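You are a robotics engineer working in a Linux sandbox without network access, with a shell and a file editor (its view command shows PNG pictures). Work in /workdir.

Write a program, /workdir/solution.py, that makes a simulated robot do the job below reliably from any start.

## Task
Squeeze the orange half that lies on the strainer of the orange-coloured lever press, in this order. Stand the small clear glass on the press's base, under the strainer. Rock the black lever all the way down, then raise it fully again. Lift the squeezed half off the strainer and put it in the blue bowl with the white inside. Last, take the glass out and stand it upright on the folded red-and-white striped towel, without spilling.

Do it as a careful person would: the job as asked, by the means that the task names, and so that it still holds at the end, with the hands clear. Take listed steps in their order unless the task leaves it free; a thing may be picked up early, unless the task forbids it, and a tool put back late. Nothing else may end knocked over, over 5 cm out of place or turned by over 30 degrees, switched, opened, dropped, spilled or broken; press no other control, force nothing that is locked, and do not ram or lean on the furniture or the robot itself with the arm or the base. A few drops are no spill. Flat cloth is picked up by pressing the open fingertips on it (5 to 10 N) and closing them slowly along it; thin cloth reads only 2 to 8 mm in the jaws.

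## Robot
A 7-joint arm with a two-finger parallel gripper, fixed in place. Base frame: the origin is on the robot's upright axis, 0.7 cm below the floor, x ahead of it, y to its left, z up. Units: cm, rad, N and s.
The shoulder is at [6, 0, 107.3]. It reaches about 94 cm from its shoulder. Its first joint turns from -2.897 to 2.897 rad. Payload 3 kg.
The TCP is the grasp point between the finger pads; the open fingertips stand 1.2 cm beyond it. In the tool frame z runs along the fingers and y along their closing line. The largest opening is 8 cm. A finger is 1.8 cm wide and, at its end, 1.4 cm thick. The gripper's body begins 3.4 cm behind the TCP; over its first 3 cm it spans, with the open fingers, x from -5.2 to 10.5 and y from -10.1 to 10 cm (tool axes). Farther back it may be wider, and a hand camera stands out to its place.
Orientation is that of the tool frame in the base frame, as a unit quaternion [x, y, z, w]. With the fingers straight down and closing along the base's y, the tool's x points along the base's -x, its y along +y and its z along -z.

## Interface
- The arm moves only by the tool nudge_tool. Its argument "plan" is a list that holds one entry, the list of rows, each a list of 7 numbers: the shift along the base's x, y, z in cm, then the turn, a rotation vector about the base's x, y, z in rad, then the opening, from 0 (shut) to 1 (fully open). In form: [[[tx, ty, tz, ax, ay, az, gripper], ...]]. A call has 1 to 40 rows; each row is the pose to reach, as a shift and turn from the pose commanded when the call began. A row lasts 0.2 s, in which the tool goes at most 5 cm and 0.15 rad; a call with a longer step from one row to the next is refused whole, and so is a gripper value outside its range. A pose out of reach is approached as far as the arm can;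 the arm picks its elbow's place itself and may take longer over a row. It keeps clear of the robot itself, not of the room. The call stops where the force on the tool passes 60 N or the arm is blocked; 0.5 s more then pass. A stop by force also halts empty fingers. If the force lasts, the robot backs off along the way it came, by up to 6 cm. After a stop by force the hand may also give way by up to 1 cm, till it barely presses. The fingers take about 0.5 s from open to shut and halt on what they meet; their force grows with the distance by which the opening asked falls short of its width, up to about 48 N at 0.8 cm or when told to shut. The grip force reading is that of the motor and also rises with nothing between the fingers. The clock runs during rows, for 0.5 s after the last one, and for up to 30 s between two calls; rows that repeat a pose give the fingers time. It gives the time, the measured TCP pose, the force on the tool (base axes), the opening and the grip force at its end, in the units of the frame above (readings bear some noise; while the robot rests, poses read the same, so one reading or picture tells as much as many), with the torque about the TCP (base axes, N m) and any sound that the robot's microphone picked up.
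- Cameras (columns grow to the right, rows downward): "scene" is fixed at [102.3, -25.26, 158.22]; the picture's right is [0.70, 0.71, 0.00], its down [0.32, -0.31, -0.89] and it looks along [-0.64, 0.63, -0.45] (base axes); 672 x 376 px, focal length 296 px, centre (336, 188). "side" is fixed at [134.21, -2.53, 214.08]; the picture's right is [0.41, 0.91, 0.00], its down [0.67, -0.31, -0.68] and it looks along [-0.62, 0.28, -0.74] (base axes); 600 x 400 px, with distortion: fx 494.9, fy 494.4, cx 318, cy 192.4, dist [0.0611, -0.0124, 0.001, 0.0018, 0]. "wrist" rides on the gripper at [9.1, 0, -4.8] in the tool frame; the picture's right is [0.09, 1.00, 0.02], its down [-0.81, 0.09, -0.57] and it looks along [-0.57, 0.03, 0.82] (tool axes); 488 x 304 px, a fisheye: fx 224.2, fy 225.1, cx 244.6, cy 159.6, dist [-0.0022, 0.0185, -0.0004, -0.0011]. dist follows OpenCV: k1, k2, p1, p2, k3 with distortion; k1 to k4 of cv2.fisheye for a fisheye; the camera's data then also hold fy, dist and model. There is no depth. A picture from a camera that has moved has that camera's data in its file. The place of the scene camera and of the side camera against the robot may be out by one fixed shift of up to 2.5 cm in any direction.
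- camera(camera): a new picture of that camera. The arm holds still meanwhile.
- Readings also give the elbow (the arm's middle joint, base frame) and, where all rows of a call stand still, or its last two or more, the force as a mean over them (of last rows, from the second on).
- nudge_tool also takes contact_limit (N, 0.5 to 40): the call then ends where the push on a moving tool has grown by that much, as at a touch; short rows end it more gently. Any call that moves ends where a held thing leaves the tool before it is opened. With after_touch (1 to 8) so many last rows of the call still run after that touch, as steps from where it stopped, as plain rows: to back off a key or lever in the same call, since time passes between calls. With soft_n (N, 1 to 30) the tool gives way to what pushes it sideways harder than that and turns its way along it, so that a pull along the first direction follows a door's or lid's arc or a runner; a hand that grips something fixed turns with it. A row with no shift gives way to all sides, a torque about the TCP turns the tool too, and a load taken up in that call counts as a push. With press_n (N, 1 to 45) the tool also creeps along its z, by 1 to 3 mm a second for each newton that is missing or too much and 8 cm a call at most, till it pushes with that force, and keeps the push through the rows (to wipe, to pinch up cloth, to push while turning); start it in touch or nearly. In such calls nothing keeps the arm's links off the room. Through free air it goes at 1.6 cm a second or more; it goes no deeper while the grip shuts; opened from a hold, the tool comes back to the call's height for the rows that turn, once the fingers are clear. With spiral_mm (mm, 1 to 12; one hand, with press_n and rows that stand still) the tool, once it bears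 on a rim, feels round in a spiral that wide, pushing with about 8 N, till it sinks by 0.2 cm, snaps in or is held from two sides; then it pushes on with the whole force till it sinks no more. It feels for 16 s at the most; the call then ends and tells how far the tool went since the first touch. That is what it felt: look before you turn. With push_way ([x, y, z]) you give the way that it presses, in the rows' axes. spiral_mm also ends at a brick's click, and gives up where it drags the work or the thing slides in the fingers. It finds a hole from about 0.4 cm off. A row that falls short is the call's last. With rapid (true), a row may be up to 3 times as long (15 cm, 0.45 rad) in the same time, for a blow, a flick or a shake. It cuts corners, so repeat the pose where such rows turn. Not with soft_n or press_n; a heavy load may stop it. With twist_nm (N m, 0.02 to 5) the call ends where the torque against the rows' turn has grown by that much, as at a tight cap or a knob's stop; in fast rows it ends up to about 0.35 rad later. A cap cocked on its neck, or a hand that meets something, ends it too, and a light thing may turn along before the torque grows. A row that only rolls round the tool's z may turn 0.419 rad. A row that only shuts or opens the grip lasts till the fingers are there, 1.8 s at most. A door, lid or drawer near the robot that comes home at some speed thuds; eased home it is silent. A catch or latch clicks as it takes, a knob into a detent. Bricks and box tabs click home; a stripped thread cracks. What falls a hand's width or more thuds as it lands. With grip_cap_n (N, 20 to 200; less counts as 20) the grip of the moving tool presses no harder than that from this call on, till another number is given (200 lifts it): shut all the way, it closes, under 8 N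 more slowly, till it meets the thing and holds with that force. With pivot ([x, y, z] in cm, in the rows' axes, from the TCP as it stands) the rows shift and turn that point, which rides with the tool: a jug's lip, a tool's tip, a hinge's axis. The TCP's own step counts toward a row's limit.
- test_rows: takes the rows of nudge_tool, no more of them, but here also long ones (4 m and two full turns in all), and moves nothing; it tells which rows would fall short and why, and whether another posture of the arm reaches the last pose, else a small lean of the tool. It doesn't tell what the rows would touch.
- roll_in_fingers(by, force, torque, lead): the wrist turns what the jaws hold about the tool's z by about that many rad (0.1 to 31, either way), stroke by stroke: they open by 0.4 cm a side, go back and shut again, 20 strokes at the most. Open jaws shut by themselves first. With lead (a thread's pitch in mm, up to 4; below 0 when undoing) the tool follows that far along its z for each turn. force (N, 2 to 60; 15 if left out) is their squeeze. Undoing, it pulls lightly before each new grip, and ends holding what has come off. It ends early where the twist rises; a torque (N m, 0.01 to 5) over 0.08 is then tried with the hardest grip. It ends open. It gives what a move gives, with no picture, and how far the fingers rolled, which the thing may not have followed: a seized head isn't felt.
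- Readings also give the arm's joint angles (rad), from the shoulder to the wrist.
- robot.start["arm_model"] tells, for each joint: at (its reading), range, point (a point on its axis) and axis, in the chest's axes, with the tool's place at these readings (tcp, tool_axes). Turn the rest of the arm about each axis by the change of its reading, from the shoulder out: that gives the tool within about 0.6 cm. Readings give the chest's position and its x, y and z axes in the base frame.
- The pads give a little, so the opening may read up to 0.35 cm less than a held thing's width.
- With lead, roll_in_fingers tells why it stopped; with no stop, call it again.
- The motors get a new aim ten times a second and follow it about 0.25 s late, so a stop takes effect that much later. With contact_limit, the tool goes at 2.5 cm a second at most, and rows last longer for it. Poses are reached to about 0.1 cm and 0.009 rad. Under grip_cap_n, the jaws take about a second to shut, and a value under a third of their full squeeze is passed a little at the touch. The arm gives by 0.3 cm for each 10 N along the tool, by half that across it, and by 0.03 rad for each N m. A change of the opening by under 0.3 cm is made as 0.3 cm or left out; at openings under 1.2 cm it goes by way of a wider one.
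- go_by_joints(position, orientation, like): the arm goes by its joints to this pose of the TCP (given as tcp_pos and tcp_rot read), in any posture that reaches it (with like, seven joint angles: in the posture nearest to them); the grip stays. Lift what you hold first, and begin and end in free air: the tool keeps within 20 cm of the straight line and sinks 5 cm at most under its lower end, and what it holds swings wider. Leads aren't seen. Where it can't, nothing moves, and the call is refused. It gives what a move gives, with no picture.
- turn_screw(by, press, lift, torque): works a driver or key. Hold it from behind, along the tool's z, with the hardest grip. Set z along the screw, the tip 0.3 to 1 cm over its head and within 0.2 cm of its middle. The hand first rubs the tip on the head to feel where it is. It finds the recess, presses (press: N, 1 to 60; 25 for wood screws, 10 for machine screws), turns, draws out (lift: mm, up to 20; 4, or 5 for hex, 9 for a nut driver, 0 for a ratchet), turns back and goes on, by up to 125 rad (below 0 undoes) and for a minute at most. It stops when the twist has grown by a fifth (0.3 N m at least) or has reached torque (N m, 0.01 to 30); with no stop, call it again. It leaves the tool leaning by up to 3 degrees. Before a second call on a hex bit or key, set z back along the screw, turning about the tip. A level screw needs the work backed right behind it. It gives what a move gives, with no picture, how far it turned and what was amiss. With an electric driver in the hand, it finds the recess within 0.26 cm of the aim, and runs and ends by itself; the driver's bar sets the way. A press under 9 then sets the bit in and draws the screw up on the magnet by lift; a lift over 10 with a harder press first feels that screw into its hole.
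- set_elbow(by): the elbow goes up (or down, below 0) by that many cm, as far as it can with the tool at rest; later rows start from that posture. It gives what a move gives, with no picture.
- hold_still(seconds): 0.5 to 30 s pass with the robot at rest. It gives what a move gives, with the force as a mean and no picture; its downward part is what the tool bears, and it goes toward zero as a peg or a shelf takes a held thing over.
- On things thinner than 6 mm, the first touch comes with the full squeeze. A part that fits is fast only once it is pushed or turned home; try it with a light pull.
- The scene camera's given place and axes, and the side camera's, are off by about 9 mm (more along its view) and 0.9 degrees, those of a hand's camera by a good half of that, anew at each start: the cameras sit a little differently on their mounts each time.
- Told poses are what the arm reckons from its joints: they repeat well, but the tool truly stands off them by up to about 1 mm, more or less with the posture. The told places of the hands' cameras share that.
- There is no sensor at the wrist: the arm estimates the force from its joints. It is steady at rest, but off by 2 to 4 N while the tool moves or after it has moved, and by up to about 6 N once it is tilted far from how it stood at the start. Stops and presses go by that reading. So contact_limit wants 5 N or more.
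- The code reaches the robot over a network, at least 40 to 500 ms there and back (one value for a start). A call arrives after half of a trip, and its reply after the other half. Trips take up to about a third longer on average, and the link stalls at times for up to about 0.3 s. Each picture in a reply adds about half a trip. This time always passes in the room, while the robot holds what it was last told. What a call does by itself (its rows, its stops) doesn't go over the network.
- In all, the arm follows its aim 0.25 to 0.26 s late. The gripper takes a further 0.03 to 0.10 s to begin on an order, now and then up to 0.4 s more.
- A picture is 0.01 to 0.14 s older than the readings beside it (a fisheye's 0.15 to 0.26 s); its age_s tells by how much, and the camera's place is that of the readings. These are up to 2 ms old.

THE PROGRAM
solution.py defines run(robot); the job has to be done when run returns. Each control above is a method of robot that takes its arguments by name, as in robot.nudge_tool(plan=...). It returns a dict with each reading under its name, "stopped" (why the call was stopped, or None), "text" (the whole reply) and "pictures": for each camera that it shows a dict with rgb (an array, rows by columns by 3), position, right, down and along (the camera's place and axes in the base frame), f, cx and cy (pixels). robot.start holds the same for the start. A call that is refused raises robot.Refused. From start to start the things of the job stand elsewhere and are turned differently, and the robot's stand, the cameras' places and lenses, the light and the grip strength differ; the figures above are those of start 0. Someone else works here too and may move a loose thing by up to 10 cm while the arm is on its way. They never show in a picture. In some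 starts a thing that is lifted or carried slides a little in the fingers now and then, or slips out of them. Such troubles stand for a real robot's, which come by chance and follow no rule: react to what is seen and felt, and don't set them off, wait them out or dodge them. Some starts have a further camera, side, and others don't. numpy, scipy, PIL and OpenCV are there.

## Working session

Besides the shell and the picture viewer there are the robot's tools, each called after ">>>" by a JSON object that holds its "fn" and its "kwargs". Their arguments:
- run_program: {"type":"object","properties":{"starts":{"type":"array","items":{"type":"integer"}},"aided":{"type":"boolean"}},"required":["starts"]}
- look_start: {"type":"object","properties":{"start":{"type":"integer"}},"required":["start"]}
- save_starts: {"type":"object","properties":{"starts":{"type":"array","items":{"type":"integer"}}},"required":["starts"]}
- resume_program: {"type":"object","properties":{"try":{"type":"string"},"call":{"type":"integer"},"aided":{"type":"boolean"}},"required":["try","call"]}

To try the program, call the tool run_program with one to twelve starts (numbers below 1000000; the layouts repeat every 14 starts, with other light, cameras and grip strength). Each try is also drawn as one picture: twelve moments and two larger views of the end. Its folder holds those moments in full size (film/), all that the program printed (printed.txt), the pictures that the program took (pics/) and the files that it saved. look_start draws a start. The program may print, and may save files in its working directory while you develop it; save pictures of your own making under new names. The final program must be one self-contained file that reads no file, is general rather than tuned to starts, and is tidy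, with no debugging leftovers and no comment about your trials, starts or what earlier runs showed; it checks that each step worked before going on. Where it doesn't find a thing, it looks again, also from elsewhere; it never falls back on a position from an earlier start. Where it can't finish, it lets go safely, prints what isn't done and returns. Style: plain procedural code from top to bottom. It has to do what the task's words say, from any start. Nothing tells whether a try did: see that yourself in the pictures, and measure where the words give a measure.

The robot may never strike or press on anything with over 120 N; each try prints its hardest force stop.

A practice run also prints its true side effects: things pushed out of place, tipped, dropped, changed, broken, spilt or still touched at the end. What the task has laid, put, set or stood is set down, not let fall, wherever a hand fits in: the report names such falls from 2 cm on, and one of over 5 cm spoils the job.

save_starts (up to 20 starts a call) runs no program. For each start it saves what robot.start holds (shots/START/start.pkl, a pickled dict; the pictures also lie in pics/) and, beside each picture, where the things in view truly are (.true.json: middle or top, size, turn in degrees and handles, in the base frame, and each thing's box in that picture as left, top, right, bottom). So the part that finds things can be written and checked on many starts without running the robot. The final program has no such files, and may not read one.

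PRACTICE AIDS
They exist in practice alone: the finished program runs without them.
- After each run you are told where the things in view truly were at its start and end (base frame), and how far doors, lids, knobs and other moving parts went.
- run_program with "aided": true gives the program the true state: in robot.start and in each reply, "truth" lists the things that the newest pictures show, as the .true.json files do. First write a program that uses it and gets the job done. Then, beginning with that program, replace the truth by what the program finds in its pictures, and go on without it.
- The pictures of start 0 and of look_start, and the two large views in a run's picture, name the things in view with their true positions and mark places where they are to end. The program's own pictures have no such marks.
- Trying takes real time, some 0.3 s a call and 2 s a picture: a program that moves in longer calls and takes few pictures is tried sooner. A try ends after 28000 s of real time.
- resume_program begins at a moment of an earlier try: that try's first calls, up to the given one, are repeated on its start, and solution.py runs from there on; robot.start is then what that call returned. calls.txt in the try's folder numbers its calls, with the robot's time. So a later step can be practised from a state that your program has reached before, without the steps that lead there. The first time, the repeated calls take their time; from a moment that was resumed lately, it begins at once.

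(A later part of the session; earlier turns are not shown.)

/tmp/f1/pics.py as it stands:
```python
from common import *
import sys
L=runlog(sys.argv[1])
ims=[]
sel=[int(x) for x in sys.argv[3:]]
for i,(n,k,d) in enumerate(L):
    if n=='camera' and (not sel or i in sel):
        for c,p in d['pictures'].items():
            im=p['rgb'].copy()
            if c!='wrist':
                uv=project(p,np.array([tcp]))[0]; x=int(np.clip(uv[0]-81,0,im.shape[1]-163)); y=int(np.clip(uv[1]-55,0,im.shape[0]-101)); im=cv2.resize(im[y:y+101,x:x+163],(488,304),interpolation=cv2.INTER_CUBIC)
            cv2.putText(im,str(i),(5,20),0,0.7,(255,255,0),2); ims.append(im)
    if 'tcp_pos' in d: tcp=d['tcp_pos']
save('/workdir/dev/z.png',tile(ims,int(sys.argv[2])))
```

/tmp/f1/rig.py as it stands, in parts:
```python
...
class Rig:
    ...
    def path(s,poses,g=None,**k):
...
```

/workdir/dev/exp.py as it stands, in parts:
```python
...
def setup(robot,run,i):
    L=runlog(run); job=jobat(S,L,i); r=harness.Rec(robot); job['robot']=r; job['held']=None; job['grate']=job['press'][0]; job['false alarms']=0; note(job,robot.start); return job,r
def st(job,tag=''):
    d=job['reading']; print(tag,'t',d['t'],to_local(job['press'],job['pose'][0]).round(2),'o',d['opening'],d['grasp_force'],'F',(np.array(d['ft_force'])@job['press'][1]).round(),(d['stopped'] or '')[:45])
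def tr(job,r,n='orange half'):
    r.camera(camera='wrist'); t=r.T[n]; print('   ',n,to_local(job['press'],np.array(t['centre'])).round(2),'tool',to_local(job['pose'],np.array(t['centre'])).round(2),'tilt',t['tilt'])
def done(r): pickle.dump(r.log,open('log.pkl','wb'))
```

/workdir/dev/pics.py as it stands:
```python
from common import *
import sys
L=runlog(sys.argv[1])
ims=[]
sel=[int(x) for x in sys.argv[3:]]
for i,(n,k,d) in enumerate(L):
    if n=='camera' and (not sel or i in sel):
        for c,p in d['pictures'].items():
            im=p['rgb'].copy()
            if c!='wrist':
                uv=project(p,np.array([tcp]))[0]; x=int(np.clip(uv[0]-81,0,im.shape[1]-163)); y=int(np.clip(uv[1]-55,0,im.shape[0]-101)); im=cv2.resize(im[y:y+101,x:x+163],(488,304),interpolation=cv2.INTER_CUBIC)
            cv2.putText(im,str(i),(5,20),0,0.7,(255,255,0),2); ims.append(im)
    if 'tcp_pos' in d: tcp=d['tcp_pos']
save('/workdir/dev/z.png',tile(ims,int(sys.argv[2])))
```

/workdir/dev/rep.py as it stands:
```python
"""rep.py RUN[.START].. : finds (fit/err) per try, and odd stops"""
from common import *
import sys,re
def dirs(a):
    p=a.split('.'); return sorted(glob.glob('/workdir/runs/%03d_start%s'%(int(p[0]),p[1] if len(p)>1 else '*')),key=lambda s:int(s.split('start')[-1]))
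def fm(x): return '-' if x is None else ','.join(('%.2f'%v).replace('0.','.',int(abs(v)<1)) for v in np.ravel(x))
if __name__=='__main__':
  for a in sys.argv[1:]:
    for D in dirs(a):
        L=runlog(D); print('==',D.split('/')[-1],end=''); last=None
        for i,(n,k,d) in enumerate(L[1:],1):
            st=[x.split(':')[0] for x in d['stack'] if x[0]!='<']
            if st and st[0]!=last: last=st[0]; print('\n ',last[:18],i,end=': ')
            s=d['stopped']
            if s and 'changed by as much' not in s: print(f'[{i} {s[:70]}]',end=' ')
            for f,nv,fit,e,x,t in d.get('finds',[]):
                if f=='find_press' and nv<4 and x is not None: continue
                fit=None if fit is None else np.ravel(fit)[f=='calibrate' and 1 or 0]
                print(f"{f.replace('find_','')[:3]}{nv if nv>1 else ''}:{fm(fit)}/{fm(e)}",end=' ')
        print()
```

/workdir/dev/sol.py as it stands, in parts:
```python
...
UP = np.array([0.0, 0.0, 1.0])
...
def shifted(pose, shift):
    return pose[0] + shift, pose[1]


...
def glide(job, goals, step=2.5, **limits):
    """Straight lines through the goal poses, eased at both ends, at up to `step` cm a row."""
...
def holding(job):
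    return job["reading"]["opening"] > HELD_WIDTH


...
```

>>> {"fn": "run_program", "kwargs": {"starts": [16,20,21,26,28,40,29,30,31,33,34,35], "aided": true}}

```text
start 16: the program ran to its end; ended at 329 s after 176 calls; force stops 0; side effects: none; picture: runs/018_start16/film.png
truly, at the start (base frame, cm): juice glass middle [61.0, -30.8, 94.7], turned -61.0 degrees; citrus press stand top [35.9, -63.3, 92.4], turned -145.0 degrees; citrus press lever middle [36.5, -64.3, 123.2], turned to -62.0 degrees (shut -62.0, open 0.0); orange half middle [36.1, -63.6, 107.4], turned -55.0 degrees; cereal bowl middle [16.7, -72.0, 93.4], turned -26.0 degrees; folded tea towel middle [70.3, -42.5, 91.3], turned -70.0 degrees
truly, at the end (base frame, cm): juice glass middle [69.4, -42.2, 96.3], turned -30.0 degrees; citrus press stand top [35.9, -63.3, 92.4], turned -145.0 degrees; citrus press lever middle [36.5, -64.3, 123.2], turned to -62.0 degrees (shut -62.0, open 0.0); orange half middle [16.7, -72.1, 92.8], turned -81.0 degrees; cereal bowl middle [16.6, -71.9, 93.4], turned -25.0 degrees; folded tea towel middle [70.3, -42.5, 91.3], turned -70.0 degrees; outlet reset button middle [93.1, -43.4, 112.7], slid to -0.0 (shut 0.0, open 0.2); outlet test button middle [94.2, -42.1, 112.7], slid to -0.0 (shut 0.0, open 0.2)
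truly, parts that move: citrus press lever turns from -62 (shut) to 0 (open) degrees: -62 at the start, -62 to 0 on the way, -62 at the end; dishwasher start button slides from 0 (shut) to 3 (open) mm: -0 at the start, -0 to -0 on the way, -0 at the end; flatware drawer slides from 0 (shut) to 440 (open) mm: 29.9 at the start, 29.9 to 29.9 on the way, 29.9 at the end; outlet reset button slides from 0 (shut) to 2 (open) mm: -0 at the start, -0 to -0 on the way, -0 at the end; outlet test button slides from 0 (shut) to 2 (open) mm: -0 at the start, -0 to -0 on the way, -0 at the end
Done.
cpu 28

start 20: the program ran to its end; ended at 285 s after 138 calls; force stops 0; side effects: none; picture: runs/018_start20/film.png
truly, at the start (base frame, cm): juice glass middle [30.8, 23.4, 96.0], turned -166.0 degrees; citrus press stand top [61.4, 30.0, 93.8], turned -31.0 degrees; citrus press lever middle [62.0, 31.0, 124.5], turned to -62.0 degrees (shut -62.0, open 0.0); orange half middle [61.6, 30.3, 108.7], turned 59.0 degrees; cereal bowl middle [80.4, 14.7, 94.8], turned -50.0 degrees; folded tea towel middle [44.5, 58.1, 92.6], turned -179.0 degrees
truly, at the end (base frame, cm): juice glass middle [44.1, 57.4, 97.7], turned -83.0 degrees; citrus press stand top [61.4, 30.0, 93.8], turned -31.0 degrees; citrus press lever middle [62.0, 31.0, 124.5], turned to -62.0 degrees (shut -62.0, open 0.0); orange half middle [80.4, 14.8, 94.1], turned 11.0 degrees; cereal bowl middle [80.4, 14.7, 94.8], turned -50.0 degrees; folded tea towel middle [44.5, 58.1, 92.6], turned -179.0 degrees; outlet reset button middle [48.1, 84.1, 114.0], slid to -0.0 (shut 0.0, open 0.2); outlet test button middle [46.7, 85.2, 114.0], slid to -0.0 (shut 0.0, open 0.2);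 citrus press middle [58.5, 25.1, 103.2], turned -31.0 degrees; dishwasher cycle button middle [17.2, 28.4, 81.4], slid to -0.0 (shut 0.0, open 0.3); dishwasher start button middle [26.6, 20.9, 81.4], slid to -0.0 (shut 0.0, open 0.3)
truly, parts that move: citrus press lever turns from -62 (shut) to 0 (open) degrees: -62 at the start, -62 to 0 on the way, -62 at the end; dishwasher start button slides from 0 (shut) to 3 (open) mm: -0 at the start, -0 to -0 on the way, -0 at the end; dishwasher cycle button slides from 0 (shut) to 3 (open) mm: -0 at the start, -0 to -0 on the way, -0 at the end; flatware drawer slides from 0 (shut) to 440 (open) mm: 0 at the start, 0 to 0 on the way, 0 at the end; outlet reset button slides from 0 (shut) to 2 (open) mm: -0 at the start, -0 to -0 on the way, -0 at the end; outlet test button slides from 0 (shut) to 2 (open) mm: -0 at the start, -0 to -0 on the way, -0 at the end
Done.
cpu 24

start 21: the program ran to its end; ended at 293 s after 142 calls; force stops 0; side effects: none; picture: runs/018_start21/film.png
truly, at the start (base frame, cm): juice glass middle [46.8, 9.5, 94.7], turned 1.0 degrees; citrus press stand top [75.4, -9.2, 92.5], turned -76.0 degrees; citrus press lever middle [76.5, -8.9, 123.3], turned to -62.0 degrees (shut -62.0, open 0.0); orange half middle [75.7, -9.1, 107.5], turned 14.0 degrees; cereal bowl middle [59.4, -33.9, 93.5], turned 101.0 degrees; folded tea towel middle [77.7, 23.1, 91.4], turned 31.0 degrees
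truly, at the end (base frame, cm): juice glass middle [77.6, 22.6, 96.4], turned 42.0 degrees; citrus press stand top [75.4, -9.2, 92.5], turned -76.0 degrees; citrus press lever middle [76.5, -8.9, 123.3], turned to -62.0 degrees (shut -62.0, open 0.0); orange half middle [59.6, -34.0, 92.9], turned -72.0 degrees; cereal bowl middle [59.4, -34.0, 93.5], turned 101.0 degrees; folded tea towel middle [77.7, 23.1, 91.4], turned 31.0 degrees; citrus press middle [69.9, -10.5, 101.9], turned -76.0 degrees
truly, parts that move: citrus press lever turns from -62 (shut) to 0 (open) degrees: -62 at the start, -62 to -0 on the way, -62 at the end; flatware drawer slides from 0 (shut) to 440 (open) mm: 0 at the start, 0 to 0 on the way, 0 at the end; dishwasher start button slides from 0 (shut) to 3 (open) mm: -0 at the start, -0 to -0 on the way, -0 at the end
Done.
cpu 25

start 26: the program ran to its end; ended at 386 s after 172 calls; force stops 1, the hardest at 66 N; side effects: none; picture: runs/018_start26/film.png
truly, at the start (base frame, cm): juice glass middle [-1.0, 45.0, 95.3], turned -75.0 degrees; citrus press stand top [27.1, 55.6, 92.7], turned 7.0 degrees; citrus press lever middle [27.0, 56.7, 123.5], turned to -62.0 degrees (shut -62.0, open 0.0); orange half middle [27.1, 55.9, 107.7], turned 97.0 degrees; cereal bowl middle [48.6, 56.2, 93.7], turned -84.0 degrees; folded tea towel middle [7.8, 73.3, 91.6], turned -153.0 degrees
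truly, at the end (base frame, cm): juice glass middle [7.6, 72.5, 97.0], turned 57.0 degrees; citrus press stand top [27.1, 55.6, 92.7], turned 7.0 degrees; citrus press lever middle [27.0, 56.7, 123.5], turned to -62.0 degrees (shut -62.0, open 0.0); orange half middle [48.6, 56.2, 93.1], turned 92.0 degrees; cereal bowl middle [48.6, 56.4, 93.7], turned -84.0 degrees; folded tea towel middle [7.8, 73.3, 91.6], turned -153.0 degrees; citrus press middle [27.8, 49.9, 102.2], turned 7.0 degrees; outlet reset button middle [-24.5, 92.3, 113.0], slid to -0.0 (shut 0.0, open 0.2); outlet test button middle [-26.2, 92.4, 113.0], slid to -0.0 (shut 0.0, open 0.2)
truly, parts that move: citrus press lever turns from -62 (shut) to 0 (open) degrees: -62 at the start, -62 to 0 on the way, -62 at the end; flatware drawer slides from 0 (shut) to 440 (open) mm: 0 at the start, 0 to 0 on the way, 0 at the end; outlet reset button slides from 0 (shut) to 2 (open) mm: -0 at the start, -0 to -0 on the way, -0 at the end; outlet test button slides from 0 (shut) to 2 (open) mm: -0 at the start, -0 to -0 on the way, -0 at the end
Done.
cpu 30

start 28: the program ran to its end; ended at 272 s after 138 calls; force stops 0; side effects: none; picture: runs/018_start28/film.png
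truly, at the start (base frame, cm): juice glass middle [19.5, 40.1, 96.5], turned -15.0 degrees; citrus press stand top [55.4, 60.9, 94.1], turned 6.0 degrees; citrus press lever middle [55.3, 62.0, 124.8], turned to -62.0 degrees (shut -62.0, open 0.0); orange half middle [55.4, 61.2, 109.0], turned 96.0 degrees; cereal bowl middle [76.3, 29.8, 95.1], turned -45.0 degrees; folded tea towel middle [21.7, 74.6, 92.9], turned -128.0 degrees
truly, at the end (base frame, cm): juice glass middle [21.5, 73.5, 98.2], turned 47.0 degrees; citrus press stand top [55.4, 60.8, 94.1], turned 6.0 degrees; citrus press lever middle [55.3, 62.0, 124.8], turned to -62.0 degrees (shut -62.0, open 0.0); orange half middle [76.3, 30.3, 94.4], turned 25.0 degrees; cereal bowl middle [76.2, 30.1, 95.1], turned -46.0 degrees; folded tea towel middle [21.7, 74.6, 92.9], turned -128.0 degrees; outlet reset button middle [5.4, 89.1, 114.3], slid to -0.0 (shut 0.0, open 0.2); outlet test button middle [3.7, 89.2, 114.3], slid to -0.0 (shut 0.0, open 0.2)
truly, parts that move: citrus press lever turns from -62 (shut) to 0 (open) degrees: -62 at the start, -62 to -0 on the way, -62 at the end; flatware drawer slides from 0 (shut) to 440 (open) mm: 0 at the start, 0 to 0 on the way, 0 at the end; dishwasher start button slides from 0 (shut) to 3 (open) mm: -0 at the start, -0 to -0 on the way, -0 at the end; dishwasher cycle button slides from 0 (shut) to 3 (open) mm: -0 at the start, -0 to -0 on the way, -0 at the end; outlet reset button slides from 0 (shut) to 2 (open) mm: -0 at the start, -0 to -0 on the way, -0 at the end; outlet test button slides from 0 (shut) to 2 (open) mm: -0 at the start, -0 to -0 on the way, -0 at the end
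Done.
cpu 25

start 40: the program ran to its end; ended at 323 s after 164 calls; force stops 0; side effects: orange half was let fall 2 cm into its place; picture: runs/018_start40/film.png
truly, at the start (base frame, cm): juice glass middle [-1.0, 45.0, 95.3], turned -75.0 degrees; citrus press stand top [27.1, 55.6, 92.7], turned 7.0 degrees; citrus press lever middle [27.0, 56.7, 123.5], turned to -62.0 degrees (shut -62.0, open 0.0); orange half middle [27.1, 55.9, 107.7], turned 97.0 degrees; cereal bowl middle [48.6, 56.2, 93.7], turned -84.0 degrees; folded tea towel middle [7.8, 73.3, 91.6], turned -153.0 degrees
truly, at the end (base frame, cm): juice glass middle [7.9, 73.5, 97.0], turned -17.0 degrees; citrus press stand top [27.1, 55.6, 92.7], turned 7.0 degrees; citrus press lever middle [27.0, 56.7, 123.5], turned to -62.0 degrees (shut -62.0, open 0.0); orange half middle [48.5, 56.1, 93.1], turned 90.0 degrees; cereal bowl middle [48.6, 56.2, 93.7], turned -84.0 degrees; folded tea towel middle [7.8, 73.3, 91.6], turned -153.0 degrees; citrus press middle [27.8, 49.9, 102.2], turned 7.0 degrees; outlet reset button middle [-24.5, 92.3, 113.0], slid to -0.0 (shut 0.0, open 0.2); outlet test button middle [-26.2, 92.4, 113.0], slid to -0.0 (shut 0.0, open 0.2)
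truly, parts that move: citrus press lever turns from -62 (shut) to 0 (open) degrees: -62 at the start, -62 to -0 on the way, -62 at the end; dishwasher cycle button slides from 0 (shut) to 3 (open) mm: -0 at the start, -0 to -0 on the way, -0 at the end; outlet reset button slides from 0 (shut) to 2 (open) mm: -0 at the start, -0 to -0 on the way, -0 at the end; outlet test button slides from 0 (shut) to 2 (open) mm: -0 at the start, -0 to -0 on the way, -0 at the end
Done.
cpu 29

start 29: the program ran to its end; ended at 278 s after 138 calls; force stops 0; side effects: none; picture: runs/018_start29/film.png
truly, at the start (base frame, cm): juice glass middle [77.2, 28.9, 95.4], turned 160.0 degrees; citrus press stand top [75.8, 13.5, 93.0], turned -95.0 degrees; citrus press lever middle [76.9, 13.4, 123.8], turned to -62.0 degrees (shut -62.0, open 0.0); orange half middle [76.1, 13.5, 108.0], turned -5.0 degrees; cereal bowl middle [84.1, -8.0, 94.0], turned 4.0 degrees; folded tea towel middle [77.8, 45.4, 91.9], turned 175.0 degrees
truly, at the end (base frame, cm): juice glass middle [76.9, 45.3, 97.0], turned 177.0 degrees; citrus press stand top [75.8, 13.5, 93.0], turned -95.0 degrees; citrus press lever middle [76.9, 13.4, 123.8], turned to -62.0 degrees (shut -62.0, open 0.0); orange half middle [84.0, -7.8, 93.4], turned 9.0 degrees; cereal bowl middle [84.1, -7.9, 94.0], turned 4.0 degrees; folded tea towel middle [77.8, 45.4, 91.9], turned 175.0 degrees; dishwasher cycle button middle [45.4, 43.9, 80.7], slid to -0.0 (shut 0.0, open 0.3); citrus press middle [70.1, 14.0, 102.4], turned -95.0 degrees; dishwasher start button middle [45.7, 31.9, 80.7], slid to -0.0 (shut 0.0, open 0.3); outlet reset button middle [107.9, 56.3, 113.2], slid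 to -0.0 (shut 0.0, open 0.2); outlet test button middle [107.8, 58.0, 113.2], slid to -0.0 (shut 0.0, open 0.2)
truly, parts that move: citrus press lever turns from -62 (shut) to 0 (open) degrees: -62 at the start, -62 to 0 on the way, -62 at the end; dishwasher start button slides from 0 (shut) to 3 (open) mm: -0 at the start, -0 to -0 on the way, -0 at the end; flatware drawer slides from 0 (shut) to 440 (open) mm: 0 at the start, 0 to 0 on the way, 0 at the end; dishwasher cycle button slides from 0 (shut) to 3 (open) mm: -0 at the start, -0 to -0 on the way, -0 at the end; outlet reset button slides from 0 (shut) to 2 (open) mm: -0 at the start, -0 to -0 on the way, -0 at the end; outlet test button slides from 0 (shut) to 2 (open) mm: -0 at the start, -0 to -0 on the way, -0 at the end
Done.
cpu 25

start 30: the program ran to its end; ended at 333 s after 167 calls; force stops 0; side effects: none; picture: runs/018_start30/film.png
truly, at the start (base frame, cm): juice glass middle [61.0, -30.8, 94.7], turned -61.0 degrees; citrus press stand top [35.9, -63.3, 92.4], turned -145.0 degrees; citrus press lever middle [36.5, -64.3, 123.2], turned to -62.0 degrees (shut -62.0, open 0.0); orange half middle [36.1, -63.6, 107.4], turned -55.0 degrees; cereal bowl middle [16.7, -72.0, 93.4], turned -26.0 degrees; folded tea towel middle [70.3, -42.5, 91.3], turned -70.0 degrees
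truly, at the end (base frame, cm): juice glass middle [70.3, -42.5, 96.3], turned -49.0 degrees; citrus press stand top [35.9, -63.3, 92.4], turned -146.0 degrees; citrus press lever middle [36.5, -64.2, 123.2], turned to -62.0 degrees (shut -62.0, open 0.0); orange half middle [16.5, -71.9, 92.8], turned -82.0 degrees; cereal bowl middle [16.7, -72.1, 93.4], turned -26.0 degrees; folded tea towel middle [70.3, -42.5, 91.3], turned -70.0 degrees; dishwasher start button middle [30.7, -19.7, 80.1], slid to -0.0 (shut 0.0, open 0.3)
truly, parts that move: citrus press lever turns from -62 (shut) to 0 (open) degrees: -62 at the start, -62 to 0 on the way, -62 at the end; dishwasher start button slides from 0 (shut) to 3 (open) mm: -0 at the start, -0 to -0 on the way, -0 at the end; flatware drawer slides from 0 (shut) to 440 (open) mm: 29.9 at the start, 29.9 to 29.9 on the way, 29.9 at the end; outlet reset button slides from 0 (shut) to 2 (open) mm: -0 at the start, -0 to -0 on the way, -0 at the end; outlet test button slides from 0 (shut) to 2 (open) mm: -0 at the start, -0 to -0 on the way, -0 at the end
Done.
cpu 31

start 31: the program ran to its end; ended at 258 s after 140 calls; force stops 0; side effects: none; picture: runs/018_start31/film.png
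truly, at the start (base frame, cm): juice glass middle [34.8, 31.0, 94.8], turned -20.0 degrees; citrus press stand top [60.2, 40.2, 92.5], turned -27.0 degrees; citrus press lever middle [60.7, 41.3, 123.2], turned to -62.0 degrees (shut -62.0, open 0.0); orange half middle [60.3, 40.5, 107.4], turned 63.0 degrees; cereal bowl middle [72.2, 21.0, 93.5], turned 19.0 degrees; folded tea towel middle [26.5, 62.8, 91.3], turned 14.0 degrees
truly, at the end (base frame, cm): juice glass middle [26.5, 62.8, 96.4], turned 46.0 degrees; citrus press stand top [60.1, 40.2, 92.5], turned -28.0 degrees; citrus press lever middle [60.7, 41.3, 123.2], turned to -62.0 degrees (shut -62.0, open 0.0); orange half middle [72.3, 21.1, 92.8], turned -22.0 degrees; cereal bowl middle [72.2, 21.1, 93.5], turned 19.0 degrees; folded tea towel middle [26.5, 62.8, 91.3], turned 14.0 degrees
truly, parts that move: citrus press lever turns from -62 (shut) to 0 (open) degrees: -62 at the start, -62 to -0 on the way, -62 at the end; flatware drawer slides from 0 (shut) to 440 (open) mm: 0 at the start, 0 to 0 on the way, 0 at the end; dishwasher start button slides from 0 (shut) to 3 (open) mm: -0 at the start, -0 to -0 on the way, -0 at the end
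Done.
cpu 25

start 33: the program ran to its end; ended at 267 s after 137 calls; force stops 0; side effects: orange half was let fall 2 cm into its place; picture: runs/018_start33/film.png
truly, at the start (base frame, cm): juice glass middle [63.2, -27.0, 94.9], turned -125.0 degrees; citrus press stand top [55.2, -48.7, 92.4], turned -139.0 degrees; citrus press lever middle [55.9, -49.6, 123.2], turned to -62.0 degrees (shut -62.0, open 0.0); orange half middle [55.4, -49.0, 107.4], turned -49.0 degrees; cereal bowl middle [31.2, -69.9, 93.4], turned 70.0 degrees; folded tea towel middle [86.0, -33.7, 91.3], turned -92.0 degrees
truly, at the end (base frame, cm): juice glass middle [85.2, -33.4, 96.6], turned -112.0 degrees; citrus press stand top [55.2, -48.7, 92.4], turned -139.0 degrees; citrus press lever middle [55.9, -49.6, 123.2], turned to -62.0 degrees (shut -62.0, open 0.0); orange half middle [31.2, -69.9, 92.8], turned -110.0 degrees; cereal bowl middle [31.1, -69.9, 93.4], turned 70.0 degrees; folded tea towel middle [86.0, -33.7, 91.3], turned -92.0 degrees; citrus press middle [51.4, -44.4, 101.8], turned -139.0 degrees; outlet reset button middle [117.6, -23.7, 112.6], slid to -0.0 (shut 0.0, open 0.2); outlet test button middle [118.7, -22.4, 112.6], slid to -0.0 (shut 0.0, open 0.2)
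truly, parts that move: citrus press lever turns from -62 (shut) to 0 (open) degrees: -62 at the start, -62 to -0 on the way, -62 at the end; flatware drawer slides from 0 (shut) to 440 (open) mm: 0 at the start, 0 to 0 on the way, 0 at the end; dishwasher start button slides from 0 (shut) to 3 (open) mm: -0 at the start, -0 to -0 on the way, -0 at the end; dishwasher cycle button slides from 0 (shut) to 3 (open) mm: -0 at the start, -0 to -0 on the way, -0 at the end; outlet reset button slides from 0 (shut) to 2 (open) mm: -0 at the start, -0 to -0 on the way, -0 at the end; outlet test button slides from 0 (shut) to 2 (open) mm: -0 at the start, -0 to -0 on the way, -0 at the end
Done.
cpu 26

start 34: the program ran to its end; ended at 257 s after 137 calls; force stops 0; side effects: none; picture: runs/018_start34/film.png
truly, at the start (base frame, cm): juice glass middle [30.8, 23.4, 96.0], turned -166.0 degrees; citrus press stand top [61.4, 30.0, 93.8], turned -31.0 degrees; citrus press lever middle [62.0, 31.0, 124.5], turned to -62.0 degrees (shut -62.0, open 0.0); orange half middle [61.6, 30.3, 108.7], turned 59.0 degrees; cereal bowl middle [80.4, 14.7, 94.8], turned -50.0 degrees; folded tea towel middle [44.5, 58.1, 92.6], turned -179.0 degrees
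truly, at the end (base frame, cm): juice glass middle [44.0, 57.4, 97.7], turned -97.0 degrees; citrus press stand top [61.4, 30.0, 93.8], turned -31.0 degrees; citrus press lever middle [62.0, 31.0, 124.5], turned to -62.0 degrees (shut -62.0, open 0.0); orange half middle [80.5, 14.9, 94.1], turned 12.0 degrees; cereal bowl middle [80.3, 14.8, 94.8], turned -51.0 degrees; folded tea towel middle [44.5, 58.1, 92.6], turned -179.0 degrees; outlet reset button middle [48.1, 84.1, 114.0], slid to -0.0 (shut 0.0, open 0.2); outlet test button middle [46.7, 85.2, 114.0], slid to -0.0 (shut 0.0, open 0.2); citrus press middle [58.4, 25.2, 103.2], turned -31.0 degrees; dishwasher cycle button middle [17.2, 28.4, 81.4], slid to -0.0 (shut 0.0, open 0.3)
truly, parts that move: citrus press lever turns from -62 (shut) to 0 (open) degrees: -62 at the start, -62 to 0 on the way, -62 at the end; dishwasher start button slides from 0 (shut) to 3 (open) mm: -0 at the start, -0 to -0 on the way, -0 at the end; dishwasher cycle button slides from 0 (shut) to 3 (open) mm: -0 at the start, -0 to -0 on the way, -0 at the end; flatware drawer slides from 0 (shut) to 440 (open) mm: 0 at the start, 0 to 0 on the way, 0 at the end; outlet reset button slides from 0 (shut) to 2 (open) mm: -0 at the start, -0 to -0 on the way, -0 at the end; outlet test button slides from 0 (shut) to 2 (open) mm: -0 at the start, -0 to -0 on the way, -0 at the end
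Done.
cpu 24

start 35: the program ran to its end; ended at 298 s after 170 calls; force stops 0; side effects: orange half was let fall 2 cm into its place; picture: runs/018_start35/film.png
truly, at the start (base frame, cm): juice glass middle [46.8, 9.5, 94.7], turned 1.0 degrees; citrus press stand top [75.4, -9.2, 92.5], turned -76.0 degrees; citrus press lever middle [76.5, -8.9, 123.3], turned to -62.0 degrees (shut -62.0, open 0.0); orange half middle [75.7, -9.1, 107.5], turned 14.0 degrees; cereal bowl middle [59.4, -33.9, 93.5], turned 101.0 degrees; folded tea towel middle [77.7, 23.1, 91.4], turned 31.0 degrees
truly, at the end (base frame, cm): juice glass middle [76.8, 22.8, 96.4], turned 43.0 degrees; citrus press stand top [75.4, -9.1, 92.5], turned -77.0 degrees; citrus press lever middle [76.5, -8.9, 123.3], turned to -62.0 degrees (shut -62.0, open 0.0); orange half middle [59.5, -34.0, 92.9], turned -73.0 degrees; cereal bowl middle [59.4, -33.9, 93.5], turned 101.0 degrees; folded tea towel middle [77.7, 23.1, 91.4], turned 31.0 degrees; dishwasher start button middle [43.4, 34.7, 80.2], slid to -0.0 (shut 0.0, open 0.3); citrus press middle [69.9, -10.5, 101.9], turned -77.0 degrees; dishwasher cycle button middle [42.9, 46.7, 80.2], slid to -0.0 (shut 0.0, open 0.3)
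truly, parts that move: citrus press lever turns from -62 (shut) to 0 (open) degrees: -62 at the start, -62 to 0 on the way, -62 at the end; flatware drawer slides from 0 (shut) to 440 (open) mm: 0 at the start, 0 to 0 on the way, 0 at the end; dishwasher start button slides from 0 (shut) to 3 (open) mm: -0 at the start, -0 to -0 on the way, -0 at the end; dishwasher cycle button slides from 0 (shut) to 3 (open) mm: -0 at the start, -0 to -0 on the way, -0 at the end
Done.
cpu 30
```

```bash
cd /workdir/dev; python3 rep.py 18 | cut -c1-330; cut -c1-220 o1.txt o2.txt; pgrep -f fake.py
```

```text
== 018_start16
  first_look 1: roo3:.99/-76.88,-30.04,-40.43 
  survey 7: cal9:.02/.02 pre9:1.10/.32,-1.34 fit9:.57/.17,-.89 roo9:.97/-79.32,-30.31,-39.59 tow9:.82/1.00 bow9:.65/.30 gla9:.40/.03,-.10 
  stand_glass_under_ 38: gla:.60/.21 gla:.49/.10 gla:.22/- gla3:.15/- gla3:.65/.14 gla:.67/.17 gla:.63/.15 gla:.54/.13 gla:.65/.15 [65 stopped in row 9: the held thing left the tool; the commanded pose is ] gla3:.57/.12 gla:.65/.15 gla:.59/.18 gla:.59/.12 gla:.56/.09 fit:.37/.06,-1.49 gla3:.63/.14 
  rock_lever 99: gla:.23/- 
  put_orange_in_bowl 119: bow:.78/.10 ora:.77/.18 
  stand_glass_on_tow 144: gla:.54/.19 gla:.59/.13 gla:.59/.22 gla:.57/.11 tow:.84/.14 gla3:.58/.11 tow3:.80/.40 
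== 018_start20
  first_look 1: roo3:.96/-83.88,-29.33,51.68 
  survey 6: cal9:.02/-.01 pre9:1.03/.41,-2.56 fit9:.49/.17,-.16 roo9:.88/-83.55,-27.97,53.01 tow9:.87/.86 bow9:.53/.13 gla9:.60/.03,-.05 
  stand_glass_under_ 35: gla:.71/.03 gla:.66/.12 gla:.73/.08 gla:.64/.12 fit:.26/.07,.44 gla3:.71/.08 
  rock_lever 60: gla:.55/.05 
  put_orange_in_bowl 82: bow:.72/.09 ora:.70/.09 
  stand_glass_on_tow 107: gla:.56/.11 gla:.65/.14 gla:.67/.08 gla:.55/.09 tow:.83/.05 gla3:.53/.21 tow3:.78/.05 
== 018_start21
  first_look 1: roo3:.90/-46.74,-36.89,2.63 
  survey 6: cal9:.03/-.02 pre9:1.12/.44,-1.01 fit9:.54/.13,-.41 roo9:.90/-47.06,-38.38,2.67 tow9:.91/1.00 bow9:.58/.10 gla9:.56/.15,.00 
  stand_glass_under_ 37: gla:.66/.11 gla:.66/.04 gla:.69/.13 gla:.65/.05 fit:.27/.17,-1.16 gla3:.54/.25 
  rock_lever 62: gla:.37/- 
  put_orange_in_bowl 82: bow:.57/.10 ora:.75/.32 
  stand_glass_on_tow 107: gla:.44/.36 gla:.53/.14 gla:.56/.05 gla:.48/.09 tow:.78/.60 tow:.74/.72 gla3:.51/.29 tow3:.70/.45 
== 018_start26
  first_look 1: roo3:.96/-65.04,-27.25,85.44 
  survey 6: [30 REFUSED go_by_joints it found no way there; nothing moved] [37 REFUSED go_by_joints it found no way there; nothing moved] cal9:.03/.10 pre9:1.11/.42,-3.41 fit9:.61/.04,-.11 roo9:.98/-65.49,-26.90,86.24 tow9:.91/.90 bow9:.65/.17 gla9:.70/.07,-.05 
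  stand_glass_under_ 43: gla:.65/.21 gla:.62/.04 gla:.64/.04 gla:.72/.17 [58 stopped in row 14: the held thing left the tool; the commanded pose is] [61 stopped in row 8: the force on the tool passed its limit at 66 N (the ] gla3:.14/- gla3:.64/.05 gla:.61/.08 gla:.67/.15 gla:.63/.09 gla:.67/.06 fit:.30/.17,-.26 gla3:.61/.16 
  rock_lever 93: gla:.44/.42 
  put_orange_in_bowl 115: bow:.82/.17 ora:.76/.17 
  stand_glass_on_tow 140: gla:.55/.32 gla:.52/.21 gla:.61/.01 gla:.58/.21 tow:.81/.22 gla3:.65/.27 tow3:.74/.22 
== 018_start28
  first_look 1: roo3:.88/-99.00,-26.14,87.62 
  survey 7: cal9:.02/.05 pre9:1.07/.41,-.65 fit9:.55/.10,-.50 roo9:.86/-98.07,-25.03,89.38 tow9:.87/1.20 bow9:.57/.48 gla9:.71/.11,-.05 
  stand_glass_under_ 37: gla:.53/.28 gla:.49/.24 gla:.48/.23 gla:.58/.24 fit:.31/.15,-2.60 gla3:.61/.02 
  rock_lever 62: gla:.40/.23 
  put_orange_in_bowl 83: bow:.65/.23 ora:.78/.28 
  stand_glass_on_tow 107: gla:.51/.07 gla:.62/.05 gla:.62/.05 gla:.61/.08 tow:.82/.23 gla3:.50/.23 tow3:.77/.44 
== 018_start29
  first_look 1: roo3:.98/-49.52,-39.15,2.17 
  survey 6: cal9:.03/-.01 pre9:1.12/.54,-.73 fit9:.60/.07,-.28 roo9:.98/-49.31,-39.76,2.47 tow9:.89/.97 bow9:.72/.11 gla9:.40/.07,-.15 
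  stand_glass_under_ 35: gla:.68/.04 gla:.76/.04 gla:.67/.17 gla:.72/.05 fit:.44/.22,-1.03 gla3:.65/.18 
  rock_lever 60: gla:.52/.18 
  put_orange_in_bowl 81: bow:.82/.16 ora:.69/.26 
  stand_glass_on_tow 106: gla:.49/.17 gla:.58/.20 gla:.68/.18 gla:.56/.03 tow:.84/.20 gla3:.54/.10 tow3:.81/.58 
== 018_start30
  first_look 1: roo3:.99/-76.48,-31.03,-41.18 
  survey 7: cal9:.02/.09 pre9:1.15/.31,-1.34 fit9:.59/.15,-.89 roo9:.98/-79.25,-30.40,-39.59 tow9:.83/.92 bow9:.68/.08 gla9:.39/.02,.00 
  stand_glass_under_ 38: gla:.71/.18 gla:.60/.28 gla:.64/.17 gla:.62/.14 fit:.36/.15,-2.09 gla3:.55/.14 
  rock_lever 63: gla:.48/.32 
  put_orange_in_bowl 84: bow:.71/.08 ora:.71/.16 
  stand_glass_on_tow 109: gla:.51/.17 gla:.56/.17 gla:.56/.04 gla:.59/.03 tow:.83/.05 tow:.79/.44 gla3:.32/- gla3:.33/- gla3:.36/- gla4:.36/- gla5:.38/.19,-.10 tow3:.81/.37 
== 018_start31
  first_look 1: roo3:.89/-42.54,-35.37,44.03 
  survey 7: cal9:.03/-.09 pre9:1.10/.28,-2.17 fit9:.56/.28,-.22 roo9:.88/-43.27,-36.20,44.48 tow9:.89/.20 bow9:.57/.41 gla9:.65/.07,.00 
  stand_glass_under_ 38: gla:.68/.15 gla:.71/.21 gla:.67/.06 gla:.82/.13 fit:.36/.15,-.07 gla3:.60/.22 
  rock_lever 63: gla:.25/- 
  put_orange_in_bowl 85: bow:.63/.32 ora:.80/.27 
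  stand_glass_on_tow 109: gla:.43/.13 gla:.57/.12 gla:.61/.12 gla:.63/.14 tow:.81/.38 gla3:.63/.04 tow3:.83/.20 
== 018_start33
  first_look 1: roo3:.91/-46.84,-36.10,-41.50 
  survey 7: cal9:.02/.07 pre9:1.15/.72,-.21 fit9:.62/.14,-.21 roo9:.91/-48.38,-36.97,-40.00 tow9:.91/.90 bow9:.65/.15 gla9:.56/.08,.00 
  stand_glass_under_ 36: gla:.70/.08 gla:.78/.13 gla:.78/.15 gla:.81/.13 fit:.44/.15,-1.71 gla3:.65/.04 
  rock_lever 61: gla:.54/.24 
  put_orange_in_bowl 81: bow:.73/.23 ora:.77/.23 
  stand_glass_on_tow 106: gla:.46/.21 gla:.62/.07 gla:.66/.17 gla:.65/.13 tow:.89/.06 gla3:.69/.27 tow3:.79/.06 
== 018_start34
  first_look 1: roo3:.97/-82.96,-27.22,51.74 
  survey 6: cal9:.02/-.05 pre9:1.10/.39,-2.56 fit9:.49/.07,-.31 roo9:.95/-82.56,-27.50,52.86 tow9:.87/.91 bow9:.59/.31 gla9:.61/.11,-.05 
  stand_glass_under_ 35: gla:.68/.05 gla:.67/.16 gla:.67/.06 gla:.65/.13 fit:.26/.07,4.04 gla3:.63/.04 
  rock_lever 60: gla:.47/.39 
  put_orange_in_bowl 81: bow:.73/.15 ora:.76/.09 
  stand_glass_on_tow 106: gla:.51/.14 gla:.56/.13 gla:.67/.09 gla:.65/.10 tow:.82/.23 gla3:.55/.16 tow3:.78/.60 
== 018_start35
  first_look 1: roo3:.90/-45.38,-37.39,2.07 
  survey 6: cal9:.02/.06 pre9:1.14/.44,-.91 fit9:.59/.21,-.31 roo9:.92/-46.91,-38.26,2.77 tow9:.91/1.01 bow9:.61/.28 gla9:.57/.06,.00 
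  stand_glass_under_ 37: gla:.74/.16 gla:.73/.11 gla:.73/.18 gla:.77/.28 fit:.36/.26,-.46 gla3:.52/.06 
  rock_lever 62: gla:.40/.21 
  put_orange_in_bowl 84: bow:.59/.28 ora:.79/.40 
  stand_glass_on_tow 109: gla:.38/.36 gla:.57/.15 gla:.60/.02 gla:.40/3.04 gla3:.51/.02 gla:.35/- gla:.48/.10 gla:.58/.04 gla:.43/3.05 gla3:.52/.01 gla:.34/- gla:.50/.09 gla:.59/.02 gla:.45/2.99 tow:.87/.17 gla3:.60/.25 tow3:.80/.17 
== 018_start40
  first_look 1: roo3:.98/-65.35,-25.69,85.94 
  survey 11: [47 REFUSED go_by_joints it found no way there; nothing moved] cal9:.03/.08 pre9:1.13/.39,-3.41 fit9:.55/.16,.04 roo9:.96/-65.54,-25.95,86.39 tow9:.86/.72 bow9:.67/.09 gla9:.64/.03,-.05 
  stand_glass_under_ 54: gla:.68/.17 gla:.69/.05 gla:.66/.07 gla:.63/.17 fit:.22/- fit2:.26/.19,-2.21 gla3:.62/.06 
  rock_lever 83: gla:.48/.07 
  put_orange_in_bowl 103: bow:.72/.09 ora:.69/.23 
  stand_glass_on_tow 128: gla:.54/.26 gla:.60/.20 gla:.67/.09 gla:.65/.11 tow:.86/.18 tow:.82/.18 gla3:.56/.27 tow3:.70/.24 
base 28 of 28
towel 28 of 28
bowl 4 L 4 Stopped: I find no way to carry the orange on 1 [42. -4.] 78 cpu 6
  opt 0 at 4.0 miss 0.03 (-0.2, 'counter', 28) [-1.23  1.38 -0.23  0.47  0.3   0.44 -0.08] way True (6.3, 'strainer', 31)
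  now [-0.97  0.23  0.17  2.    0.45  0.14 -0.56] (6.3, 'strainer', 31)
bowl 27 of 28
orange 28 of 28
```

```bash
cd /workdir/dev && python3 show.py 18.26 54 72 | cut -c1-200; python3 show.py 18.16 61 74 | cut -c1-200; python3 pics.py 18.26 3 53 62 64 66 69 71
```

```text
54 stand_gla:1037>pick_up_g:1013 cam wrist  juice [-29.1  -7.2   2.5]t0 orange[ 0.   0.3 14.9]t0
55 stand_gla:1037>pick_up_g:1019 nu p [-29.8  -7.1   5.2] yp -98 10 F [-4  2  1] o 8.0 
56 stand_gla:1037>pick_up_g:1019 nu p [-29.8  -7.1   5.2] yp -98 10 F [0 0 2] o 6.16 
57 stand_gla:1039>deliver:941 nu p [-29.8  -7.1   8.5] yp -98 10 F [-4  0  0] o 6.16 
58 stand_gla:1039>deliver:941 nu p [-11.8  -6.3   8.5] yp -62 10 F [-4 -1  2] o 0.0 in row 14: the held thing left the tool
59 stand_gla:1039>deliver:941 ho p [-11.8  -6.3   8.5] yp -62 10 F [-5 -1  2] o 0.0 
60 stand_gla:1042>set_glass:1033 nu p [-11.8  -6.3   8.5] yp -62 10 F [-5 -1  2] o 7.96 
61 stand_gla:1043>leave_gla:994 nu p [-16.9  -8.6   8.1] yp -61 11 F [-4 -2  5] o 7.96 in row 8: the force on the tool passed its limit at 66 N (the readings are from after the stop)
62 stand_gla:1043>leave_gla:995 cam wrist  juice [-19.   -7.8   2.5]t0 orange[ 0.   0.3 14.9]t0
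63 stand_gla:1043>leave_gla:994 nu p [-20.6 -11.   10.2] yp -62 9 F [-2 -1  3] o 7.96 
64 stand_gla:1043>leave_gla:995 cam wrist  juice [-19.3  -8.    2.5]t0 orange[ 0.   0.3 14.9]t0
65 stand_gla:1043>leave_gla:994 nu p [-22.4 -12.   17.3] yp -62 10 F [-4 -1  3] o 7.96 
66 stand_gla:1043>leave_gla:995 cam wrist  juice [-19.3  -8.    2.5]t0 orange[ 0.   0.3 14.9]t0
67 stand_gla:1037>pick_up_g:1006 go p [ -6.8 -16.9  20.1] yp -102 4 F [-2 -1  2] o 7.96 
68 stand_gla:1037>pick_up_g:1006 go p [-31.   -3.7  17.3] yp -110 10 F [-3 -1  2] o 7.96 
69 stand_gla:1037>pick_up_g:1006 nu p [-31.1  -3.6  17.2] yp -110 10 F [-3  1  2] o 7.96 
70 stand_gla:1037>pick_up_g:1011 nu p [-31.1  -3.6  17.3] yp -111 10 F [-3  0  2] o 7.96 
71 stand_gla:1037>pick_up_g:1013 cam wrist  juice [-19.3  -8.    2.5]t0 orange[ 0.   0.3 14.9]t0
72 stand_gla:1037>pick_up_g:1011 nu p [-29.2  -4.3  10.2] yp -110 10 F [-2  2  2] o 7.96 
61 stand_gla:1037>pick_up_g:1013 cam wrist  juice [-46.4 -13.2   2.3]t0 orange[-0.2  0.3 15. ]t0
62 stand_gla:1037>pick_up_g:1019 nu p [-46.4 -13.7   4.6] yp -13 10 F [2 1 0] o 8.0 
63 stand_gla:1037>pick_up_g:1019 nu p [-46.4 -13.7   4.6] yp -12 10 F [2 1 0] o 5.79 
64 stand_gla:1039>deliver:941 nu p [-46.5 -13.7   7.8] yp -13 10 F [ 2  3 -2] o 5.7 
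65 stand_gla:1039>deliver:941 nu p [-36.  -12.6   7.8] yp -20 10 F [2 2 1] o 0.0 in row 9: the held thing left the tool
66 stand_gla:1039>deliver:941 ho p [-36.  -12.7   7.7] yp -20 10 F [3 2 0] o 0.0 
67 stand_gla:1042>set_glass:1033 nu p [-36.  -12.7   7.7] yp -20 10 F [3 2 0] o 8.0 
68 stand_gla:1043>leave_gla:994 nu p [-38.2 -18.8   5.1] yp -20 10 F [3 2 0] o 8.0 
69 stand_gla:1043>leave_gla:995 cam wrist  juice [-36.7 -13.5   2.3]t0 orange[-0.2  0.3 15. ]t0
70 stand_gla:1043>leave_gla:994 nu p [-39.4 -22.    9.6] yp -20 10 F [3 1 0] o 8.0 
71 stand_gla:1043>leave_gla:995 cam wrist  juice [-36.7 -13.5   2.3]t0 orange[-0.2  0.3 15. ]t0
72 stand_gla:1043>leave_gla:994 nu p [-40.  -23.9  16.6] yp -20 10 F [3 1 0] o 8.0 
73 stand_gla:1043>leave_gla:995 cam wrist  juice [-36.7 -13.5   2.3]t0 orange[-0.2  0.3 15. ]t0
74 stand_gla:1037>pick_up_g:1006 go p [-40.9 -25.3  16.6] yp -20 10 F [3 3 0] o 8.0 
```

View /workdir/dev/z.png

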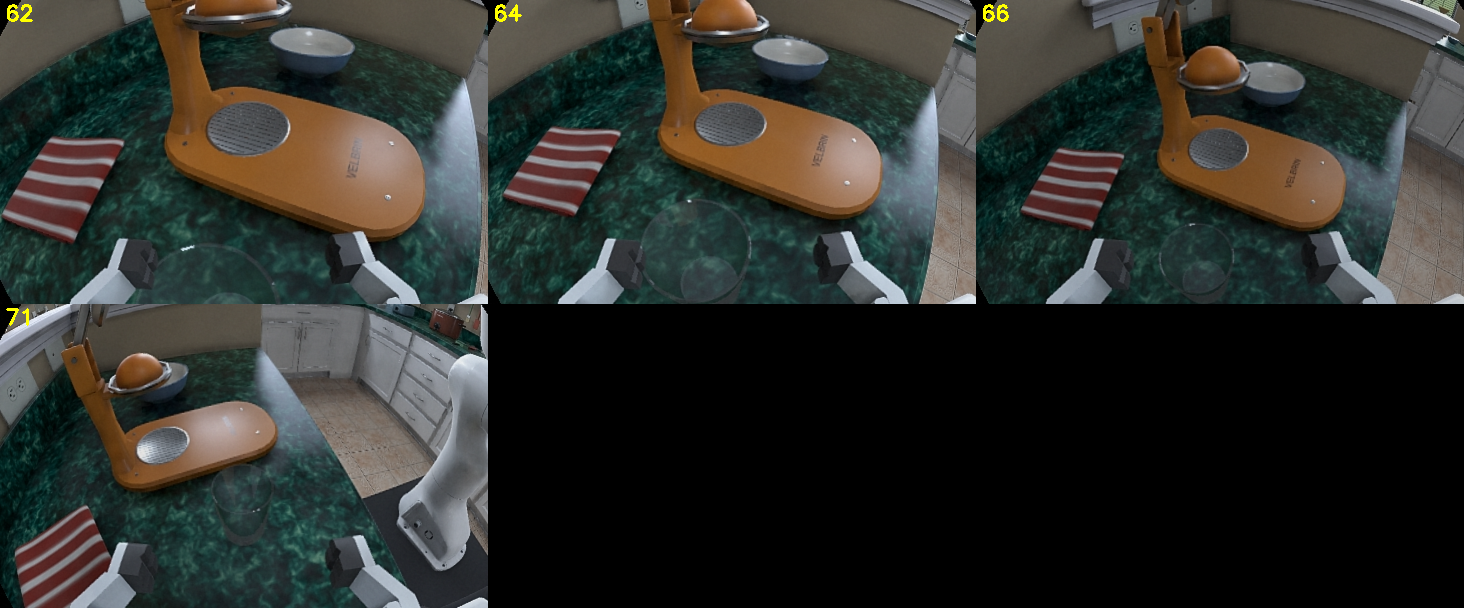

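```bash
cd /workdir/dev && cat exp.py t29.py; python3 t29.py 18 17 | cut -c1-250
```

```text
import sys; sys.path.insert(0,'/workdir/dev')
from common import *
import sol as S, harness
from sol import *
def setup(robot,run,i):
    L=runlog(run); job=jobat(S,L,i); r=harness.Rec(robot); job['robot']=r; job['held']=None; job['grate']=job['press'][0]; job['false alarms']=0; note(job,robot.start); return job,r
def st(job,tag=''):
    d=job['reading']; print(tag,'t',d['t'],to_local(job['press'],job['pose'][0]).round(2),'o',d['opening'],d['grasp_force'],'F',(np.array(d['ft_force'])@job['press'][1]).round(),(d['stopped'] or '')[:45])
def tr(job,r,n='orange half'):
    r.camera(camera='wrist'); t=r.T[n]; print('   ',n,to_local(job['press'],np.array(t['centre'])).round(2),'tool',to_local(job['pose'],np.array(t['centre'])).round(2),'tilt',t['tilt'])
def done(r): pickle.dump(r.log,open('log.pkl','wb'))
from common import *
import sys
from scipy.spatial.transform import Rotation as Rot
from rep import dirs
for a in sys.argv[1:]:
  for D in dirs(a):
    L=runlog(D); o=[]; lo=None; lp=None
    for i,(n,k,d) in enumerate(L[1:],1):
        st=' '.join(d['stack'])
        if 'tcp_pos' in d: p=np.array(d['tcp_pos']); R=Rot.from_quat(d['tcp_rot']).as_matrix(); op=d['opening']
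        if 'stand_glass' in st and 'plan' in k and k['plan'][0][0][6]==0:
            if 'grip_cap_n' in k: o.append(f"| {d['grasp_force']:.0f}N"); t0=d['t']; lo=None
            if lo is None or abs(lo-op)>.011: o.append(f"{op}@{d['t']-t0:.0f}s"); lo=op
        if 'stand_glass' in st and n=='camera' and 4<op<7.5:
            for t in d.get('truth',[]):
                if t['name']=='juice glass':
                    q=(t['centre']-p)@R
                    if lp is None or np.abs(q-lp).max()>.15 or t['tilt']>1: o.append(str(q.round(1))+f"t{t['tilt']}"); lp=q
    print(D[-11:],*o)
018_start16 | 49N 5.79@0s 5.7@2s 0.0@4s | 49N 5.82@0s [-2.2  0.   1.1]t0 | 48N 5.82@0s 5.7@13s [-2.3  0.   1.1]t2 [-2.2 -0.   1.1]t2
018_start20 | 65N 5.64@0s [-2.2  0.   0.9]t0 | 65N 5.64@0s
018_start21 | 63N 5.78@0s [-2.9 -0.   1. ]t0 | 63N 5.76@0s [-2.8 -0.1  0.8]t0
018_start26 | 63N 6.16@0s 0.0@6s | 63N 6.32@0s 6.12@6s [-2.3  0.   1.1]t1 | 63N 6.16@0s 6.12@11s
018_start28 | 49N 6.12@0s 6.08@7s [-2.6  0.   1.2]t1 | 49N 6.04@0s 5.97@13s [-2.3 -0.   1. ]t1
018_start29 | 27N 5.92@0s 5.84@6s [-2.4 -0.   0.9]t2 | 27N 6.09@0s [-2.8 -0.   1.1]t1
018_start30 | 41N 5.83@0s [-3.  -0.   1.2]t0 | 41N 5.87@0s
018_start31 | 36N 6.05@0s [-2.9  0.   1.1]t1 | 36N 6.08@0s
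018_start33 | 45N 6.26@0s [-2.5 -0.   1.1]t0 | 45N 6.24@0s
018_start34 | 20N 5.73@0s [-2.7  0.   1. ]t0 | 20N 5.72@0s
018_start35 | 49N 5.78@0s [-2.9  0.   1.2]t1 | 50N 5.76@0s
018_start40 | 23N 6.23@0s [-2.7  0.   1.2]t0 | 23N 6.26@0s
017_start14 | 29N 6.35@0s [-3.1 -0.   1. ]t0 | 29N 6.35@0s
017_start15 | 39N 5.98@0s [-2.8 -0.1  1. ]t0 | 39N 6.05@0s [-2.7 -0.2  1.3]t1
017_start16
017_start19 | 22N 6.34@0s [-2.6 -0.1  1.1]t0 | 22N 6.3@0s
017_start20
017_start21
017_start22 | 46N 6.2@0s [-2.6 -0.1  1.2]t0 | 47N 6.36@0s [-2.5 -0.1  1.3]t0
017_start23 | 52N 6.31@0s [-3.1 -0.   1.3]t1 | 52N 6.24@0s [-3.1 -0.   1. ]t0
017_start24 | 52N 6.04@0s [-2.1 -0.   1. ]t0 | 52N 6.01@0s 5.97@19s
017_start25 | 57N 6.49@0s [-2.6 -0.   1.4]t1 | 57N 6.58@0s
017_start27 | 36N 6.14@0s 6.04@7s [-2.3  0.1  1. ]t0 | 36N 6.04@0s 6.01@5s [-2.1  0.   0.9]t0
017_start32 | 36N 5.93@0s [-2.7  0.   1.1]t0 | 36N 5.83@0s
```

```bash
cd /workdir && cat > solution.py <<'EOF'
import sys; sys.path.insert(0,'/workdir/dev')
from exp import *
def run(robot):
    job,r=setup(robot,'18.26',56); job['grip']=0.0
    glide(job,[shifted(job['pose'],1.2*UP)],.6); st(job)
    for k in range(7):
        glide(job,[shifted(job['pose'],2.4*job['press'][1][:,0])],.6); st(job); tr(job,r,'juice glass')
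    glide(job,[shifted(job['pose'],2*UP)],.6); st(job)
    for k in range(7):
        glide(job,[shifted(job['pose'],-2.4*job['press'][1][:,0])],.6); st(job); tr(job,r,'juice glass')
        if not holding(job): break
    done(r)
EOF
sed -n 54,60p runs/018_start26/calls.txt | cut -c1-150
```

```text
54 119.7 s nudge_tool
55 121.9 s nudge_tool
56 125.5 s nudge_tool
57 127.3 s hold_still
58 129.9 s nudge_tool
59 132.4 s nudge_tool
60 132.8 s camera
```

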